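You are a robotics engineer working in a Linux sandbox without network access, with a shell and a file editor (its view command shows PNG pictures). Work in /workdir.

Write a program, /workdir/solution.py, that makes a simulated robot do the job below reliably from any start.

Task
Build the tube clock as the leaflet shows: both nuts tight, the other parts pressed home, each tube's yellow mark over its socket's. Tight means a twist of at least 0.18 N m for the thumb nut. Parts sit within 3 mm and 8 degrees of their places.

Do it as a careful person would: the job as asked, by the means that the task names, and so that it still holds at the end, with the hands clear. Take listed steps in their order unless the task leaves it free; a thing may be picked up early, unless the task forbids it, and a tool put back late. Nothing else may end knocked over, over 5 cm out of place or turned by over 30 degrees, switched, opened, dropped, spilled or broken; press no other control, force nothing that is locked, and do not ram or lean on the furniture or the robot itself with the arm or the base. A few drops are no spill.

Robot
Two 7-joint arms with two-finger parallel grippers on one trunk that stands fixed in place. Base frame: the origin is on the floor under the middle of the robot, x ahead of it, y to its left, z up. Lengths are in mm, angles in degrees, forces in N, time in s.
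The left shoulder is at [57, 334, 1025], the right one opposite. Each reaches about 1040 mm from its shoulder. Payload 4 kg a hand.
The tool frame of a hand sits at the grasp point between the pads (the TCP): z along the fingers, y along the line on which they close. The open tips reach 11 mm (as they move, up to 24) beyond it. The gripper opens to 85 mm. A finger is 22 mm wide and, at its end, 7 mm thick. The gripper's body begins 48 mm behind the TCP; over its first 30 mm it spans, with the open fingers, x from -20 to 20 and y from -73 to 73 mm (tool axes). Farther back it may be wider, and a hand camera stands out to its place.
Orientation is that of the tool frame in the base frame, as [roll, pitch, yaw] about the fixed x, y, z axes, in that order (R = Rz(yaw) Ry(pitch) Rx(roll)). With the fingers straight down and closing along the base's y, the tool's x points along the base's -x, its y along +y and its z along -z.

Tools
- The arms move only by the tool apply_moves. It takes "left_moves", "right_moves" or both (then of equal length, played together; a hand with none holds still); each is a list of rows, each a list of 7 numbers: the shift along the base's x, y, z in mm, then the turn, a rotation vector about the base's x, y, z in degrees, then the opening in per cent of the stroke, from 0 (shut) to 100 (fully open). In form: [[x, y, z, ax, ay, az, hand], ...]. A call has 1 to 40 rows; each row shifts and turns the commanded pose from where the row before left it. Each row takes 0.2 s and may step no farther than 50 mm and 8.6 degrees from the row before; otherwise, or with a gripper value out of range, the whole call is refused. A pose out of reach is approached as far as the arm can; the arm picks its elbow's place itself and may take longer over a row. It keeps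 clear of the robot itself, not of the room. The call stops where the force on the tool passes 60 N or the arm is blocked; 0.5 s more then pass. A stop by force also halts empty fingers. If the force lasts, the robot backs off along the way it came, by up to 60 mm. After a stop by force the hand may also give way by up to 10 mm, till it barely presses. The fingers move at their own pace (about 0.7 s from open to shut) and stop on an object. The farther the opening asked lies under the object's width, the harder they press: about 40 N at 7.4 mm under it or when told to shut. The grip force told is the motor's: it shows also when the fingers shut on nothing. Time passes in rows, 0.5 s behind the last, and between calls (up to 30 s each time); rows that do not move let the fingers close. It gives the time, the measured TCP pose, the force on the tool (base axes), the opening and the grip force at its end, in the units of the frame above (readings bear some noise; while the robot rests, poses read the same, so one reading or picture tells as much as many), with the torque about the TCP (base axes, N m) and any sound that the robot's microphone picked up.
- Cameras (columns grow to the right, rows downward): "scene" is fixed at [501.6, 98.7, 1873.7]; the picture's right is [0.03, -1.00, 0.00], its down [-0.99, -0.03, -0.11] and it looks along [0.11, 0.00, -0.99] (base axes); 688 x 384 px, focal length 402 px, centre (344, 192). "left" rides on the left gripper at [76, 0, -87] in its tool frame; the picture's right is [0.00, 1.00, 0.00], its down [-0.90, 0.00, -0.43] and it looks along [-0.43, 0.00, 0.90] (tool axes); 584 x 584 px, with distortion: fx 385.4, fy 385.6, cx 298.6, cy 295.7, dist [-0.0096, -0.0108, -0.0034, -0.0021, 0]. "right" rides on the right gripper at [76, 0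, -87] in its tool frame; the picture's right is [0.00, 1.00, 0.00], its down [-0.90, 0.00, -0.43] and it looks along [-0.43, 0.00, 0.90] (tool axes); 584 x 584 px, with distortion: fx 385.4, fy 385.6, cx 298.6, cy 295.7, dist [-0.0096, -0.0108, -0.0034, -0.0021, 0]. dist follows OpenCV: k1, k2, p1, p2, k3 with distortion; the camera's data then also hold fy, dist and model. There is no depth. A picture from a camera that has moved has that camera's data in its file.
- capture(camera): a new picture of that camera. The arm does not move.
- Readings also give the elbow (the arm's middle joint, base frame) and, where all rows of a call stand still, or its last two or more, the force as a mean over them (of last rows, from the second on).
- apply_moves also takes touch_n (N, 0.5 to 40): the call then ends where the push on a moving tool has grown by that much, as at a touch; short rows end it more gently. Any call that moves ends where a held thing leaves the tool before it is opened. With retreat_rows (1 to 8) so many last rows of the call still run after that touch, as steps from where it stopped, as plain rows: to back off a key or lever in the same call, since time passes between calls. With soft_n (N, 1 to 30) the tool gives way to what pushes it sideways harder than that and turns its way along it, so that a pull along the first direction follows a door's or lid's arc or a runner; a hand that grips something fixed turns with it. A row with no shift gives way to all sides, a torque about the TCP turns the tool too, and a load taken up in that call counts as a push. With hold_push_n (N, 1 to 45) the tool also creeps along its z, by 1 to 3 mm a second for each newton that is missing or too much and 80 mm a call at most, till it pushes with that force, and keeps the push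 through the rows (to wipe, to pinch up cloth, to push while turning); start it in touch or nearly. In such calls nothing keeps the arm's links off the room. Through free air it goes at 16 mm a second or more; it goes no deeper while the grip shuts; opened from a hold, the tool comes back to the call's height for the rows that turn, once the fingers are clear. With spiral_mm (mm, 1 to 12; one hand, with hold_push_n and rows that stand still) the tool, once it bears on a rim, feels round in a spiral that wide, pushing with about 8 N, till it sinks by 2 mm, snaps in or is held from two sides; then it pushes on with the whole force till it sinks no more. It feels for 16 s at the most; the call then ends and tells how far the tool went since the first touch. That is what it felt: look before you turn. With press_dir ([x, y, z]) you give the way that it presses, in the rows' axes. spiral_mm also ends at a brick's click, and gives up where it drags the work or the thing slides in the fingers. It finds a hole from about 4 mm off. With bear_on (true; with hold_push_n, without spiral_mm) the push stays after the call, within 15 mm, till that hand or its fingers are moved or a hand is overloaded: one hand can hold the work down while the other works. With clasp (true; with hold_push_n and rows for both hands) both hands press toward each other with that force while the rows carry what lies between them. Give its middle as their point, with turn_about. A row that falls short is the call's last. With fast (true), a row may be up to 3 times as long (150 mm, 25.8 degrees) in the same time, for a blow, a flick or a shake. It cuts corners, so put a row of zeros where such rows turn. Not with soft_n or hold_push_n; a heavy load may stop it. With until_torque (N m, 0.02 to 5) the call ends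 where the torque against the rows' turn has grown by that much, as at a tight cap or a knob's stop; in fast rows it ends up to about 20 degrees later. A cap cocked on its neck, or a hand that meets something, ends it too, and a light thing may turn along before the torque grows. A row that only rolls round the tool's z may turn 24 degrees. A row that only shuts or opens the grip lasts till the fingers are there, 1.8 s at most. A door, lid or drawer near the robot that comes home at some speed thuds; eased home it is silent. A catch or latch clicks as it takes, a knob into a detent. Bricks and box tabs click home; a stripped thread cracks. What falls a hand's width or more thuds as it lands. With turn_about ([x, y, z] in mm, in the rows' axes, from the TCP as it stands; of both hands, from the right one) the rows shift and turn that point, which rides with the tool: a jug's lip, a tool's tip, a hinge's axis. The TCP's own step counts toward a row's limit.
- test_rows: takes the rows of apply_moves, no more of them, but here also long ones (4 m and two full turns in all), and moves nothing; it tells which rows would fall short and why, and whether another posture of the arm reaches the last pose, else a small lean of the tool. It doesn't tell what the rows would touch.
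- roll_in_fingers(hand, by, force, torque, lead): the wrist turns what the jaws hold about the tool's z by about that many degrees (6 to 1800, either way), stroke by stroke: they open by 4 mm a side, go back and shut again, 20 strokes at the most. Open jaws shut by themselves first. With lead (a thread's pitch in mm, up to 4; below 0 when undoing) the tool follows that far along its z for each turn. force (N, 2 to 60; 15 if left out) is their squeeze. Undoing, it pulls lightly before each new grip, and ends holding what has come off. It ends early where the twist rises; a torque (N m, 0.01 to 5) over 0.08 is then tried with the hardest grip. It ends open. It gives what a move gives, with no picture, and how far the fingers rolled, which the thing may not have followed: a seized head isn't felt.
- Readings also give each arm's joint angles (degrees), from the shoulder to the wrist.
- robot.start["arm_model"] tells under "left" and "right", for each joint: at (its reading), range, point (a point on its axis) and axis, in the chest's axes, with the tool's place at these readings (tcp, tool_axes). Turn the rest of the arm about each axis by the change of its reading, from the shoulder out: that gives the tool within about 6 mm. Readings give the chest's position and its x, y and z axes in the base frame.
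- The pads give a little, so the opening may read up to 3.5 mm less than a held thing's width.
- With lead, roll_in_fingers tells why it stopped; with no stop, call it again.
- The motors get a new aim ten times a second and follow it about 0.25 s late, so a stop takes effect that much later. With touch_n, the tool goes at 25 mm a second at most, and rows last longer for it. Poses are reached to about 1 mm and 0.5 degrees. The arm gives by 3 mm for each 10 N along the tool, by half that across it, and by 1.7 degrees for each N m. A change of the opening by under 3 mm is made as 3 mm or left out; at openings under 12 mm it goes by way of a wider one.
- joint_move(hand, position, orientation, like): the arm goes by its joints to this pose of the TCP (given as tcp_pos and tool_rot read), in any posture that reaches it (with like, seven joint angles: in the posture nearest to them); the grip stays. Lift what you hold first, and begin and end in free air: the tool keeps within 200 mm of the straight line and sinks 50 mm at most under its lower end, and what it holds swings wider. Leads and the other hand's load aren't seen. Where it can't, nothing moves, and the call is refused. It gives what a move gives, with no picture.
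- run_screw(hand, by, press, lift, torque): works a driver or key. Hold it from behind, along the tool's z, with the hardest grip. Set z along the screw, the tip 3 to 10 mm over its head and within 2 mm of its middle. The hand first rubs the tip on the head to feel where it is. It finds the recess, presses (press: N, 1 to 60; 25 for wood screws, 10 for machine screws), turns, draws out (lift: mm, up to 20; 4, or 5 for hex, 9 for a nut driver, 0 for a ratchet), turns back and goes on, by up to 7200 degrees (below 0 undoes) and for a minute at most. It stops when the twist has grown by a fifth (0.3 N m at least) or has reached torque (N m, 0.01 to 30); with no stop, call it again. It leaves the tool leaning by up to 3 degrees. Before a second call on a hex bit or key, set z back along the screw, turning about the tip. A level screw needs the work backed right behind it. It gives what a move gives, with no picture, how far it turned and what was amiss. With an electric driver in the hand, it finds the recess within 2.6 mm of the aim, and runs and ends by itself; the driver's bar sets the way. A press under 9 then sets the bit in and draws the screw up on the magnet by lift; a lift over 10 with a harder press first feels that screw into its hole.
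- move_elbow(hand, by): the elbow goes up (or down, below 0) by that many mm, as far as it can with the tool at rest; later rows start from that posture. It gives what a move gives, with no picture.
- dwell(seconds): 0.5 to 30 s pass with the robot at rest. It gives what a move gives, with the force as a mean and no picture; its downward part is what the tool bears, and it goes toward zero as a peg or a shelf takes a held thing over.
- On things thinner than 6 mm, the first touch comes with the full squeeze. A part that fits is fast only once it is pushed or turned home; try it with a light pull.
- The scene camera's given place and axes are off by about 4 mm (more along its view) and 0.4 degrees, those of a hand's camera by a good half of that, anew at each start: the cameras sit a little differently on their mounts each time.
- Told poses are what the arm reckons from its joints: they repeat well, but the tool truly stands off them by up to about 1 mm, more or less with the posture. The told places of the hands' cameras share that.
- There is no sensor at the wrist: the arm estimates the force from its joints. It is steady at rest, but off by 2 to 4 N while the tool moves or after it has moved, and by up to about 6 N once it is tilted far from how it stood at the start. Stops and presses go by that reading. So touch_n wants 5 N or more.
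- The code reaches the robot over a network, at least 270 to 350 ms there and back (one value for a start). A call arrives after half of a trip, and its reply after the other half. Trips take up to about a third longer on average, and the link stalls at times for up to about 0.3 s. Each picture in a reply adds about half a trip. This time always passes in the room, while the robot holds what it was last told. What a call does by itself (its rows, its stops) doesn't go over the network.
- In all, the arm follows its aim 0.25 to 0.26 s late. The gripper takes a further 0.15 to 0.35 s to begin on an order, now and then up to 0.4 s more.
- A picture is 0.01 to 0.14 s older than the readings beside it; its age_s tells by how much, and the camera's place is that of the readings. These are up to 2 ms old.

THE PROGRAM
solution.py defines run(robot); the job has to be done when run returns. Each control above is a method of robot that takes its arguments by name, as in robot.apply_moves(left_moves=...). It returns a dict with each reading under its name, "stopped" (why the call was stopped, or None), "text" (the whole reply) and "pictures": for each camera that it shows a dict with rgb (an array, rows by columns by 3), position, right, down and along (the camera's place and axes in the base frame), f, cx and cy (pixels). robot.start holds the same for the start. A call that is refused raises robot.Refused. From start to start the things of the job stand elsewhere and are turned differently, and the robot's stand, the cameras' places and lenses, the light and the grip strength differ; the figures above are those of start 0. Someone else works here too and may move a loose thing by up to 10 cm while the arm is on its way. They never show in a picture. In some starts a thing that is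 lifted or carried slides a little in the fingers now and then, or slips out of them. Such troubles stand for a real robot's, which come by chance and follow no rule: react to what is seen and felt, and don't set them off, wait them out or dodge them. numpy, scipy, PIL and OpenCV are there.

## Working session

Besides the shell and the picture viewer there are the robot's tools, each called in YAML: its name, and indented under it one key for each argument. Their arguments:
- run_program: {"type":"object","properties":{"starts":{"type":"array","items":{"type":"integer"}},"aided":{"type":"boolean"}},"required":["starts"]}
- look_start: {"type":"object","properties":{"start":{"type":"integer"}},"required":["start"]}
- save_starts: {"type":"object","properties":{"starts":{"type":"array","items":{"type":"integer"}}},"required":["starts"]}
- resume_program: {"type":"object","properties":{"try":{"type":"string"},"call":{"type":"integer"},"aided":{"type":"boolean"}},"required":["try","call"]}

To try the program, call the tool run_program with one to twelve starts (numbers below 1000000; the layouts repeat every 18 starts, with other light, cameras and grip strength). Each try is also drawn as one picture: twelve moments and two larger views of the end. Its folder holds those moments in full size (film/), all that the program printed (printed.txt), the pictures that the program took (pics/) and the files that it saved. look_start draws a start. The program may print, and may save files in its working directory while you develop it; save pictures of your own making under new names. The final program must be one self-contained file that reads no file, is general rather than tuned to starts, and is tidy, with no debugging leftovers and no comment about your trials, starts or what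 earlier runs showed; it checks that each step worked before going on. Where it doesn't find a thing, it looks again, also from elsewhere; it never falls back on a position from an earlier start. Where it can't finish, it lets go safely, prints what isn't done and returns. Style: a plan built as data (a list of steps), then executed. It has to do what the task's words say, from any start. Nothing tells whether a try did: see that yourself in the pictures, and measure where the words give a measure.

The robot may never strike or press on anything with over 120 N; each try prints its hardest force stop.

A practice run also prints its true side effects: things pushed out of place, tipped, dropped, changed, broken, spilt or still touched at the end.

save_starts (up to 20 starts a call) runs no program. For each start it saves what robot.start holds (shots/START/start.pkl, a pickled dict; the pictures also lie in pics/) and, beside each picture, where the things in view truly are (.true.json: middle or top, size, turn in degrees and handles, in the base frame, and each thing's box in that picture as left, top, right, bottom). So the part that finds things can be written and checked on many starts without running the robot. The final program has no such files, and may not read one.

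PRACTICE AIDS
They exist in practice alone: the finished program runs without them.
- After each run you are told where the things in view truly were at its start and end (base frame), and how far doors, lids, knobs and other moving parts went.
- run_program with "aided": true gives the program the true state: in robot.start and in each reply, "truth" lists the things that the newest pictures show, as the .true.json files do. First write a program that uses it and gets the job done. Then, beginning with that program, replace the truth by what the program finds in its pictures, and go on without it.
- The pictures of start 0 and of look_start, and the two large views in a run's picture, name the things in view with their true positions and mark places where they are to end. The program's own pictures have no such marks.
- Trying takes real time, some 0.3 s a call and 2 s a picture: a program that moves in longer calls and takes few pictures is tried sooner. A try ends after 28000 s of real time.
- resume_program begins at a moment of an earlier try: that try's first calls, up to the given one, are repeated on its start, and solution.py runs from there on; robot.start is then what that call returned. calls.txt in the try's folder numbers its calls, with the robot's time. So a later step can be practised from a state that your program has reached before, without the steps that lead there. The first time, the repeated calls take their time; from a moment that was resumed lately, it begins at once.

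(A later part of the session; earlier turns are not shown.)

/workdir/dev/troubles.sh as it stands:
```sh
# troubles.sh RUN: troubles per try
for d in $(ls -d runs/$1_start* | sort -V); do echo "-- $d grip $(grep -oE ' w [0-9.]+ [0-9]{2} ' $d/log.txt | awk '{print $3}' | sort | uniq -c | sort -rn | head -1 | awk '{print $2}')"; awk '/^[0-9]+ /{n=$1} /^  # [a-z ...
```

run_program:
  starts: [1,2,3,4,6,7,12,16,17]
  aided: true

```text
start 1: the program ran to its end; ended at 1840 s after 720 calls; force stops 0; side effects: gel bottle disc was changed; picture: runs/029_start1/film.png
truly, at the start (base frame, mm): cover plate middle [667.0, -320.0, 776.0], turned -90.0 degrees; driver module middle [510.0, -372.0, 770.0], turned -93.0 degrees; timer module middle [522.0, -251.0, 769.0], turned -93.0 degrees; power module middle [547.0, -469.0, 769.0], turned -126.0 degrees; thumb nut middle [503.0, -129.0, 769.0], turned -89.0 degrees; setting knob middle [568.0, -326.0, 770.0], turned 87.0 degrees; colon lamp middle [512.0, 164.0, 793.0], turned -90.0 degrees; thumb nut middle [496.0, -49.0, 769.0], turned -153.0 degrees; setting knob middle [457.0, -429.0, 770.0], turned -117.0 degrees; colon lamp middle [582.0, 164.0, 793.0], turned -90.0 degrees; number tube middle [682.0, 143.0, 772.0], turned -144.0 degrees; number tube middle [640.0, 208.0, 772.0], turned -135.0 degrees; number tube middle [515.0, 4.0, 772.0], turned 98.0 degrees; number tube middle [628.0, 282.0, 772.0], turned -57.0 degrees; number tube middle [520.0, 86.0, 772.0], turned -158.0 degrees; number tube middle [679.0, 275.0, 772.0], turned -91.0 degrees
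truly, at the end (base frame, mm): cover plate middle [641.0, -52.0, 822.0], turned -90.0 degrees; thumb nut middle [641.0, 56.0, 832.0], turned 151.0 degrees; setting knob middle [641.0, -21.0, 835.0], turned 22.0 degrees; colon lamp middle [583.0, -96.0, 821.0], turned -145.0 degrees; thumb nut middle [640.0, -160.0, 832.0], turned -144.0 degrees; setting knob middle [640.0, -83.0, 835.0], turned -71.0 degrees; number tube middle [583.0, -155.0, 829.0], turned -87.0 degrees; number tube middle [584.0, 50.0, 829.0], turned -91.0 degrees; number tube middle [583.0, -38.0, 829.0], turned -92.0 degrees; number tube middle [583.0, -126.0, 829.0], turned -88.0 degrees; number tube middle [583.0, -67.0, 829.0], turned -90.0 degrees; number tube middle [584.0, 21.0, 829.0], turned -94.0 degrees; blue press top middle [581.0, -543.0, 850.0], turned to 20.0 degrees (shut 0.0, open 20.0); gel bottle cap middle [581.0, -543.0, 836.0], turned 154.0 degrees; hand gel bottle middle [581.0, -543.0, 794.0], turned 154.0 degrees; soldering iron middle [780.0, 513.0, 795.0], turned -155.0 degrees
truly, parts that move: blue press top turns from 0 (shut) to 20 (open) degrees: 20 at the start, 20 to 20 on the way, 20 at the end
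ALL real 4350

start 2: the program ran to its end; ended at 2031 s after 757 calls; force stops 0; side effects: none; picture: runs/029_start2/film.png
truly, at the start (base frame, mm): cover plate middle [717.0, -170.0, 776.0], turned -90.0 degrees; driver module middle [541.0, 107.0, 770.0], turned 162.0 degrees; timer module middle [599.0, -142.0, 769.0], turned 137.0 degrees; power module middle [612.0, -292.0, 773.0], turned -23.0 degrees; thumb nut middle [504.0, -71.0, 769.0], turned 109.0 degrees; setting knob middle [659.0, -207.0, 770.0], turned 18.0 degrees; colon lamp middle [562.0, 314.0, 793.0], turned -90.0 degrees; thumb nut middle [567.0, 41.0, 769.0], turned 118.0 degrees; setting knob middle [590.0, -212.0, 770.0], turned -4.0 degrees; colon lamp middle [632.0, 314.0, 793.0], turned -90.0 degrees; number tube middle [732.0, 440.0, 772.0], turned -141.0 degrees; number tube middle [522.0, 490.0, 772.0], turned -57.0 degrees; number tube middle [597.0, 256.0, 772.0], turned -135.0 degrees; number tube middle [663.0, 572.0, 760.0], turned 141.0 degrees; number tube middle [747.0, 296.0, 772.0], turned -34.0 degrees; number tube middle [594.0, 516.0, 770.0], turned 114.0 degrees
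truly, at the end (base frame, mm): cover plate middle [694.0, 100.0, 822.0], turned -92.0 degrees; driver module middle [696.0, 162.0, 802.0], turned -92.0 degrees; timer module middle [694.0, 99.0, 802.0], turned -92.0 degrees; power module middle [691.0, 36.0, 805.0], turned -92.0 degrees; thumb nut middle [697.0, 207.0, 832.0], turned -13.0 degrees; setting knob middle [692.0, 68.0, 835.0], turned -100.0 degrees; colon lamp middle [635.0, 57.0, 821.0], turned 104.0 degrees; thumb nut middle [690.0, -9.0, 832.0], turned -105.0 degrees; setting knob middle [695.0, 130.0, 835.0], turned 18.0 degrees; colon lamp middle [638.0, 145.0, 821.0], turned 171.0 degrees; number tube middle [634.0, 28.0, 829.0], turned -92.0 degrees; number tube middle [636.0, 87.0, 829.0], turned -95.0 degrees; number tube middle [637.0, 116.0, 829.0], turned -94.0 degrees; number tube middle [639.0, 175.0, 829.0], turned -93.0 degrees; number tube middle [633.0, -1.0, 829.0], turned -92.0 degrees; number tube middle [640.0, 204.0, 829.0], turned -95.0 degrees
ALL real 4635

start 3: the program ran to its end; ended at 2017 s after 798 calls; force stops 0; side effects: none; picture: runs/029_start3/film.png
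truly, at the start (base frame, mm): cover plate middle [767.0, -270.0, 776.0], turned -90.0 degrees; driver module middle [848.0, -15.0, 757.0], turned -80.0 degrees; timer module middle [696.0, -165.0, 769.0], turned 124.0 degrees; power module middle [577.0, -350.0, 773.0], turned 145.0 degrees; thumb nut middle [658.0, -251.0, 769.0], turned -67.0 degrees; setting knob middle [604.0, -9.0, 770.0], turned -114.0 degrees; colon lamp middle [612.0, 214.0, 793.0], turned -90.0 degrees; thumb nut middle [612.0, -164.0, 769.0], turned 162.0 degrees; setting knob middle [600.0, -120.0, 770.0], turned -131.0 degrees; colon lamp middle [682.0, 214.0, 793.0], turned -90.0 degrees; number tube middle [710.0, 421.0, 768.0], turned 66.0 degrees; number tube middle [822.0, 133.0, 768.0], turned 22.0 degrees; number tube middle [573.0, 156.0, 772.0], turned 27.0 degrees; number tube middle [738.0, 240.0, 772.0], turned -66.0 degrees; number tube middle [622.0, 44.0, 772.0], turned -44.0 degrees; number tube middle [584.0, 399.0, 772.0], turned 105.0 degrees
truly, at the end (base frame, mm): cover plate middle [728.0, -2.0, 822.0], turned -91.0 degrees; driver module middle [730.0, 62.0, 802.0], turned -91.0 degrees; timer module middle [729.0, -1.0, 802.0], turned -91.0 degrees; power module middle [728.0, -64.0, 805.0], turned -90.0 degrees; thumb nut middle [730.0, 107.0, 832.0], turned -11.0 degrees; setting knob middle [729.0, 30.0, 835.0], turned -175.0 degrees; colon lamp middle [673.0, 43.0, 821.0], turned 56.0 degrees; thumb nut middle [728.0, -109.0, 832.0], turned 93.0 degrees; setting knob middle [729.0, -32.0, 835.0], turned -112.0 degrees; colon lamp middle [672.0, -45.0, 821.0], turned 80.0 degrees; number tube middle [672.0, 14.0, 829.0], turned -92.0 degrees; number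 tube middle [671.0, -103.0, 829.0], turned -90.0 degrees; number tube middle [673.0, 73.0, 829.0], turned -89.0 degrees; number tube middle [672.0, -15.0, 829.0], turned -90.0 degrees; number tube middle [673.0, 102.0, 829.0], turned -92.0 degrees; number tube middle [671.0, -74.0, 829.0], turned -90.0 degrees
truly, parts that move: blue press top turns from 0 (shut) to 20 (open) degrees: 0 at the start, 0 to 0 on the way, 0 at the end
ALL real 4643

start 4: the program ran to its end; ended at 1455 s after 570 calls; force stops 0; side effects: none; picture: runs/029_start4/film.png
truly, at the start (base frame, mm): cover plate middle [667.0, -270.0, 776.0], turned -90.0 degrees; driver module middle [490.0, -19.0, 770.0], turned -77.0 degrees; timer module middle [469.0, -190.0, 769.0], turned -66.0 degrees; power module middle [475.0, -142.0, 773.0], turned -83.0 degrees; thumb nut middle [462.0, 73.0, 769.0], turned -18.0 degrees; setting knob middle [560.0, -226.0, 770.0], turned -90.0 degrees; colon lamp middle [512.0, 214.0, 793.0], turned -90.0 degrees; thumb nut middle [502.0, -367.0, 769.0], turned 109.0 degrees; setting knob middle [453.0, -357.0, 770.0], turned -66.0 degrees; colon lamp middle [582.0, 214.0, 793.0], turned -90.0 degrees; number tube middle [547.0, 365.0, 772.0], turned -10.0 degrees; number tube middle [661.0, 161.0, 772.0], turned -115.0 degrees; number tube middle [810.0, -27.0, 760.0], turned 159.0 degrees; number tube middle [660.0, 379.0, 772.0], turned -49.0 degrees; number tube middle [513.0, 131.0, 772.0], turned 57.0 degrees; number tube middle [461.0, 321.0, 771.0], turned -61.0 degrees
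truly, at the end (base frame, mm): cover plate middle [640.0, 1.0, 822.0], turned -90.0 degrees; thumb nut middle [462.0, 73.0, 769.0], turned -18.0 degrees; setting knob middle [639.0, 31.0, 835.0], turned 58.0 degrees; thumb nut middle [639.0, 108.0, 832.0], turned 3.0 degrees; setting knob middle [639.0, -31.0, 835.0], turned 97.0 degrees; number tube middle [552.0, 384.0, 772.0], turned -20.0 degrees; number tube middle [583.0, -74.0, 829.0], turned -90.0 degrees; number tube middle [582.0, -15.0, 829.0], turned -88.0 degrees; number tube middle [582.0, 73.0, 829.0], turned -93.0 degrees; number tube middle [582.0, 14.0, 829.0], turned -92.0 degrees; number tube middle [582.0, 102.0, 829.0], turned -89.0 degrees; blue press top middle [581.0, -493.0, 850.0], turned to 0.0 degrees (shut 0.0, open 20.0); gel bottle cap middle [581.0, -493.0, 836.0], turned 154.0 degrees; hand gel bottle middle [581.0, -493.0, 794.0], turned 154.0 degrees
truly, parts that move: blue press top turns from 0 (shut) to 20 (open) degrees: 0 at the start, 0 to 0 on the way, 0 at the end
["thumb nut 2 Abort('troubles')", "tube 6 Abort('troubles')"] real 3461

start 6: the program ran to its end; ended at 1782 s after 631 calls; force stops 0; side effects: none; picture: runs/029_start6/film.png
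truly, at the start (base frame, mm): cover plate middle [717.0, -220.0, 776.0], turned -90.0 degrees; driver module middle [756.0, 90.0, 770.0], turned 37.0 degrees; timer module middle [759.0, -2.0, 769.0], turned 38.0 degrees; power module middle [633.0, -357.0, 773.0], turned -67.0 degrees; thumb nut middle [528.0, 28.0, 769.0], turned -67.0 degrees; setting knob middle [525.0, -73.0, 770.0], turned 165.0 degrees; colon lamp middle [562.0, 264.0, 793.0], turned -90.0 degrees; thumb nut middle [505.0, -194.0, 769.0], turned 4.0 degrees; setting knob middle [589.0, -112.0, 770.0], turned -102.0 degrees; colon lamp middle [632.0, 264.0, 793.0], turned -90.0 degrees; number tube middle [594.0, 375.0, 772.0], turned -170.0 degrees; number tube middle [731.0, 275.0, 772.0], turned -128.0 degrees; number tube middle [512.0, 384.0, 772.0], turned -171.0 degrees; number tube middle [708.0, 352.0, 772.0], turned 74.0 degrees; number tube middle [575.0, 145.0, 772.0], turned -22.0 degrees; number tube middle [668.0, 340.0, 772.0], turned -163.0 degrees
truly, at the end (base frame, mm): cover plate middle [690.0, 51.0, 822.0], turned -90.0 degrees; driver module middle [689.0, 113.0, 802.0], turned -90.0 degrees; timer module middle [689.0, 50.0, 802.0], turned -90.0 degrees; thumb nut middle [689.0, -58.0, 832.0], turned 180.0 degrees; setting knob middle [689.0, 19.0, 835.0], turned 135.0 degrees; thumb nut middle [689.0, 158.0, 832.0], turned 93.0 degrees; setting knob middle [689.0, 81.0, 835.0], turned 93.0 degrees; number tube middle [632.0, -52.0, 829.0], turned -87.0 degrees; number tube middle [632.0, 153.0, 829.0], turned -89.0 degrees; number tube middle [632.0, 36.0, 829.0], turned -91.0 degrees; number tube middle [632.0, 65.0, 829.0], turned -91.0 degrees; number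 tube middle [632.0, -23.0, 829.0], turned -87.0 degrees; number tube middle [632.0, 124.0, 829.0], turned -90.0 degrees; blue press top middle [631.0, -443.0, 850.0], turned to 0.0 degrees (shut 0.0, open 20.0); gel bottle cap middle [631.0, -443.0, 836.0], turned 154.0 degrees; hand gel bottle middle [631.0, -443.0, 794.0], turned 154.0 degrees
truly, parts that move: blue press top turns from 0 (shut) to 20 (open) degrees: 0 at the start, 0 to 0 on the way, 0 at the end
ALL real 4145

start 7: the program ran to its end; ended at 1869 s after 741 calls; force stops 0; side effects: none; picture: runs/029_start7/film.png
truly, at the start (base frame, mm): cover plate middle [767.0, -220.0, 776.0], turned -90.0 degrees; driver module middle [604.0, -69.0, 770.0], turned -153.0 degrees; timer module middle [578.0, -293.0, 769.0], turned 57.0 degrees; power module middle [625.0, -382.0, 760.0], turned 114.0 degrees; thumb nut middle [613.0, 12.0, 769.0], turned 83.0 degrees; setting knob middle [625.0, -241.0, 770.0], turned -124.0 degrees; colon lamp middle [612.0, 264.0, 793.0], turned -90.0 degrees; thumb nut middle [705.0, -123.0, 769.0], turned -136.0 degrees; setting knob middle [698.0, -343.0, 770.0], turned 94.0 degrees; colon lamp middle [682.0, 264.0, 793.0], turned -90.0 degrees; number tube middle [751.0, 364.0, 772.0], turned -137.0 degrees; number tube middle [855.0, 163.0, 760.0], turned -138.0 degrees; number tube middle [617.0, 74.0, 772.0], turned -94.0 degrees; number tube middle [775.0, 240.0, 772.0], turned -6.0 degrees; number tube middle [566.0, 163.0, 772.0], turned 13.0 degrees; number tube middle [585.0, 218.0, 772.0], turned 13.0 degrees
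truly, at the end (base frame, mm): cover plate middle [704.0, 47.0, 822.0], turned -91.0 degrees; thumb nut middle [703.0, -60.0, 832.0], turned -60.0 degrees; setting knob middle [706.0, 79.0, 835.0], turned 118.0 degrees; colon lamp middle [649.0, 93.0, 821.0], turned -82.0 degrees; thumb nut middle [707.0, 156.0, 832.0], turned -66.0 degrees; setting knob middle [705.0, 17.0, 835.0], turned 3.0 degrees; colon lamp middle [647.0, 5.0, 821.0], turned -116.0 degrees; number tube middle [649.0, 63.0, 829.0], turned -92.0 degrees; number tube middle [646.0, -54.0, 829.0], turned -87.0 degrees; number tube middle [650.0, 122.0, 829.0], turned -90.0 degrees; number tube middle [647.0, -25.0, 829.0], turned -93.0 degrees; number tube middle [650.0, 151.0, 829.0], turned -91.0 degrees; number tube middle [648.0, 34.0, 829.0], turned -88.0 degrees; blue press top middle [681.0, -443.0, 850.0], turned to 0.0 degrees (shut 0.0, open 20.0); gel bottle cap middle [681.0, -443.0, 836.0], turned 154.0 degrees; hand gel bottle middle [681.0, -443.0, 794.0], turned 154.0 degrees
truly, parts that move: blue press top turns from 0 (shut) to 20 (open) degrees: 0 at the start, 0 to 0 on the way, 0 at the end
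ALL real 4451

start 12: the program ran to its end; ended at 1713 s after 625 calls; force stops 0; side effects: none; picture: runs/029_start12/film.png
truly, at the start (base frame, mm): cover plate middle [717.0, -220.0, 776.0], turned -90.0 degrees; driver module middle [548.0, 180.0, 770.0], turned -121.0 degrees; timer module middle [529.0, -368.0, 764.0], turned -22.0 degrees; power module middle [666.0, -155.0, 773.0], turned -97.0 degrees; thumb nut middle [512.0, 129.0, 769.0], turned -65.0 degrees; setting knob middle [530.0, -264.0, 770.0], turned 83.0 degrees; colon lamp middle [562.0, 264.0, 793.0], turned -90.0 degrees; thumb nut middle [508.0, -132.0, 769.0], turned 144.0 degrees; setting knob middle [571.0, -102.0, 770.0], turned 157.0 degrees; colon lamp middle [632.0, 264.0, 793.0], turned -90.0 degrees; number tube middle [684.0, 395.0, 772.0], turned -79.0 degrees; number tube middle [728.0, 378.0, 772.0], turned -73.0 degrees; number tube middle [505.0, 438.0, 771.0], turned 84.0 degrees; number tube middle [703.0, 239.0, 772.0], turned -42.0 degrees; number tube middle [566.0, 124.0, 772.0], turned -111.0 degrees; number tube middle [641.0, 228.0, 772.0], turned -102.0 degrees
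truly, at the end (base frame, mm): cover plate middle [689.0, 49.0, 822.0], turned -90.0 degrees; driver module middle [690.0, 113.0, 802.0], turned -90.0 degrees; timer module middle [690.0, 50.0, 802.0], turned -90.0 degrees; power module middle [690.0, -13.0, 805.0], turned -90.0 degrees; thumb nut middle [690.0, -58.0, 832.0], turned 140.0 degrees; setting knob middle [690.0, 19.0, 835.0], turned -125.0 degrees; colon lamp middle [633.0, 6.0, 821.0], turned 81.0 degrees; thumb nut middle [690.0, 158.0, 832.0], turned -91.0 degrees; setting knob middle [690.0, 81.0, 835.0], turned -121.0 degrees; colon lamp middle [633.0, 94.0, 821.0], turned 167.0 degrees; number tube middle [633.0, 65.0, 829.0], turned -90.0 degrees; number tube middle [633.0, 36.0, 829.0], turned -92.0 degrees; number tube middle [633.0, 124.0, 829.0], turned -94.0 degrees; number tube middle [633.0, -23.0, 829.0], turned -90.0 degrees; number tube middle [633.0, 153.0, 829.0], turned -90.0 degrees; number tube middle [633.0, -52.0, 829.0], turned -90.0 degrees
truly, parts that move: blue press top turns from 0 (shut) to 20 (open) degrees: 0 at the start, 0 to 0 on the way, 0 at the end
ALL real 4143

start 16: the program ran to its end; ended at 1812 s after 668 calls; force stops 0; side effects: none; picture: runs/029_start16/film.png
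truly, at the start (base frame, mm): cover plate middle [717.0, -220.0, 776.0], turned -90.0 degrees; driver module middle [573.0, -5.0, 770.0], turned -111.0 degrees; timer module middle [566.0, -140.0, 769.0], turned 84.0 degrees; power module middle [603.0, -327.0, 773.0], turned -52.0 degrees; thumb nut middle [755.0, -69.0, 769.0], turned 20.0 degrees; setting knob middle [666.0, -113.0, 770.0], turned 118.0 degrees; colon lamp middle [562.0, 264.0, 793.0], turned -90.0 degrees; thumb nut middle [507.0, -254.0, 769.0], turned -149.0 degrees; setting knob middle [532.0, -4.0, 770.0], turned 89.0 degrees; colon lamp middle [632.0, 264.0, 793.0], turned -90.0 degrees; number tube middle [529.0, 116.0, 772.0], turned -53.0 degrees; number tube middle [562.0, 160.0, 772.0], turned -64.0 degrees; number tube middle [702.0, 348.0, 772.0], turned -130.0 degrees; number tube middle [717.0, 386.0, 772.0], turned -97.0 degrees; number tube middle [510.0, 284.0, 772.0], turned 106.0 degrees; number tube middle [740.0, 237.0, 772.0], turned -2.0 degrees
truly, at the end (base frame, mm): cover plate middle [690.0, 51.0, 822.0], turned -90.0 degrees; driver module middle [689.0, 113.0, 802.0], turned -90.0 degrees; timer module middle [689.0, 50.0, 802.0], turned -90.0 degrees; power module middle [690.0, -13.0, 805.0], turned -89.0 degrees; thumb nut middle [690.0, -58.0, 832.0], turned -72.0 degrees; setting knob middle [689.0, 19.0, 835.0], turned 157.0 degrees; colon lamp middle [632.0, 94.0, 821.0], turned 68.0 degrees; thumb nut middle [689.0, 158.0, 832.0], turned -109.0 degrees; setting knob middle [689.0, 81.0, 835.0], turned 156.0 degrees; colon lamp middle [633.0, 6.0, 821.0], turned 74.0 degrees; number tube middle [632.0, 35.0, 829.0], turned -87.0 degrees; number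 tube middle [633.0, -24.0, 829.0], turned -88.0 degrees; number tube middle [632.0, 123.0, 829.0], turned -93.0 degrees; number tube middle [632.0, 152.0, 829.0], turned -91.0 degrees; number tube middle [632.0, 64.0, 829.0], turned -88.0 degrees; number tube middle [633.0, -53.0, 829.0], turned -89.0 degrees
truly, parts that move: blue press top turns from 0 (shut) to 20 (open) degrees: 0 at the start, 0 to 0 on the way, 0 at the end
ALL real 4292

start 17: the program ran to its end; ended at 1934 s after 738 calls; force stops 0; side effects: none; picture: runs/029_start17/film.png
truly, at the start (base frame, mm): cover plate middle [717.0, -220.0, 776.0], turned -90.0 degrees; driver module middle [521.0, -270.0, 770.0], turned 148.0 degrees; timer module middle [633.0, -258.0, 769.0], turned -44.0 degrees; power module middle [670.0, -411.0, 760.0], turned 2.0 degrees; thumb nut middle [567.0, -53.0, 769.0], turned 149.0 degrees; setting knob middle [508.0, -107.0, 770.0], turned -106.0 degrees; colon lamp middle [562.0, 264.0, 793.0], turned -90.0 degrees; thumb nut middle [601.0, -109.0, 769.0], turned 68.0 degrees; setting knob middle [549.0, -4.0, 770.0], turned -13.0 degrees; colon lamp middle [632.0, 264.0, 793.0], turned -90.0 degrees; number tube middle [708.0, 211.0, 772.0], turned -60.0 degrees; number tube middle [519.0, 149.0, 772.0], turned 16.0 degrees; number tube middle [728.0, 341.0, 772.0], turned -23.0 degrees; number tube middle [795.0, 145.0, 760.0], turned -29.0 degrees; number tube middle [518.0, 422.0, 772.0], turned 27.0 degrees; number tube middle [509.0, 0.0, 772.0], turned 19.0 degrees
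truly, at the end (base frame, mm): cover plate middle [690.0, 49.0, 822.0], turned -90.0 degrees; driver module middle [690.0, 113.0, 802.0], turned -90.0 degrees; timer module middle [690.0, 50.0, 802.0], turned -90.0 degrees; thumb nut middle [690.0, 158.0, 832.0], turned 20.0 degrees; setting knob middle [690.0, 81.0, 835.0], turned -68.0 degrees; colon lamp middle [633.0, 94.0, 821.0], turned -5.0 degrees; thumb nut middle [689.0, -58.0, 832.0], turned 163.0 degrees; setting knob middle [689.0, 19.0, 835.0], turned 50.0 degrees; number tube middle [632.0, 35.0, 829.0], turned -88.0 degrees; number tube middle [633.0, 152.0, 829.0], turned -88.0 degrees; number tube middle [633.0, 64.0, 829.0], turned -91.0 degrees; number tube middle [632.0, -53.0, 829.0], turned -88.0 degrees; number tube middle [632.0, -24.0, 829.0], turned -92.0 degrees; number tube middle [633.0, 123.0, 829.0], turned -92.0 degrees; blue press top middle [631.0, -443.0, 850.0], turned to 0.0 degrees (shut 0.0, open 20.0); gel bottle cap middle [631.0, -443.0, 836.0], turned 154.0 degrees
truly, parts that move: blue press top turns from 0 (shut) to 20 (open) degrees: 0 at the start, 0 to 0 on the way, 0 at the end
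ALL real 4484
```

```bash
cd /workdir; ls; bash dev/troubles.sh 029; wc -c dev/src/*
```

```text
dev
pics
runs
shots
solution.py
start0
states
-- runs/029_start1 grip 33
  285 knob 1: the knob isn't where it was
  546 tube 4: the hands can't pass the tube
-- runs/029_start2 grip 42
  364 tube 1: the tube has shifted in the fingers x2
  461 tube 3: the tube has shifted in the fingers x2
  542 tube 4: the tube has shifted in the fingers x3
  706 tube 6: the tube has shifted in the fingers
-- runs/029_start3 grip 39
  360 knob 1: the knob isn't where it was
  582 tube 3: the tube has shifted in the fingers
  772 tube 6: the tube has shifted in the fingers
-- runs/029_start4 grip 37
  193 thumb nut 2: the left arm can't get there x4
  477 tube 4: the tube has shifted in the fingers
  546 tube 6: the tube lies where the fingers can't get at it x4
-- runs/029_start6 grip 29
  393 tube 2: the tube has shifted in the fingers
  441 tube 3: the tube has shifted in the fingers x2
-- runs/029_start7 grip 25
  418 tube 1: the tube isn't where it was
  536 tube 3: the tube has shifted in the fingers x2
  660 tube 5: the tube has shifted in the fingers
-- runs/029_start12 grip 44
  144 power module: the power isn't where it was
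  438 tube 2: the tube has shifted in the fingers
-- runs/029_start16 grip 23
  273 knob 1: the knob isn't where it was
  461 tube 2: the tube has shifted in the fingers x2
  642 tube 6: the tube has shifted in the fingers
-- runs/029_start17 grip 28
  34 driver module: the driver isn't where it was
   233 dev/src/0_head.py
  1812 dev/src/a_geo.py
  4601 dev/src/b_shapes.py
  4439 dev/src/c_view.py
  5389 dev/src/d_fit.py
  9160 dev/src/d_look.py
  4907 dev/src/e_kit.py
  9578 dev/src/f_arm.py
 16107 dev/src/g_find.py
 22811 dev/src/h_plan.py
   984 dev/src/h_steps.py
  6526 dev/src/i_world.py
 29184 dev/src/j_job.py
115731 total
```

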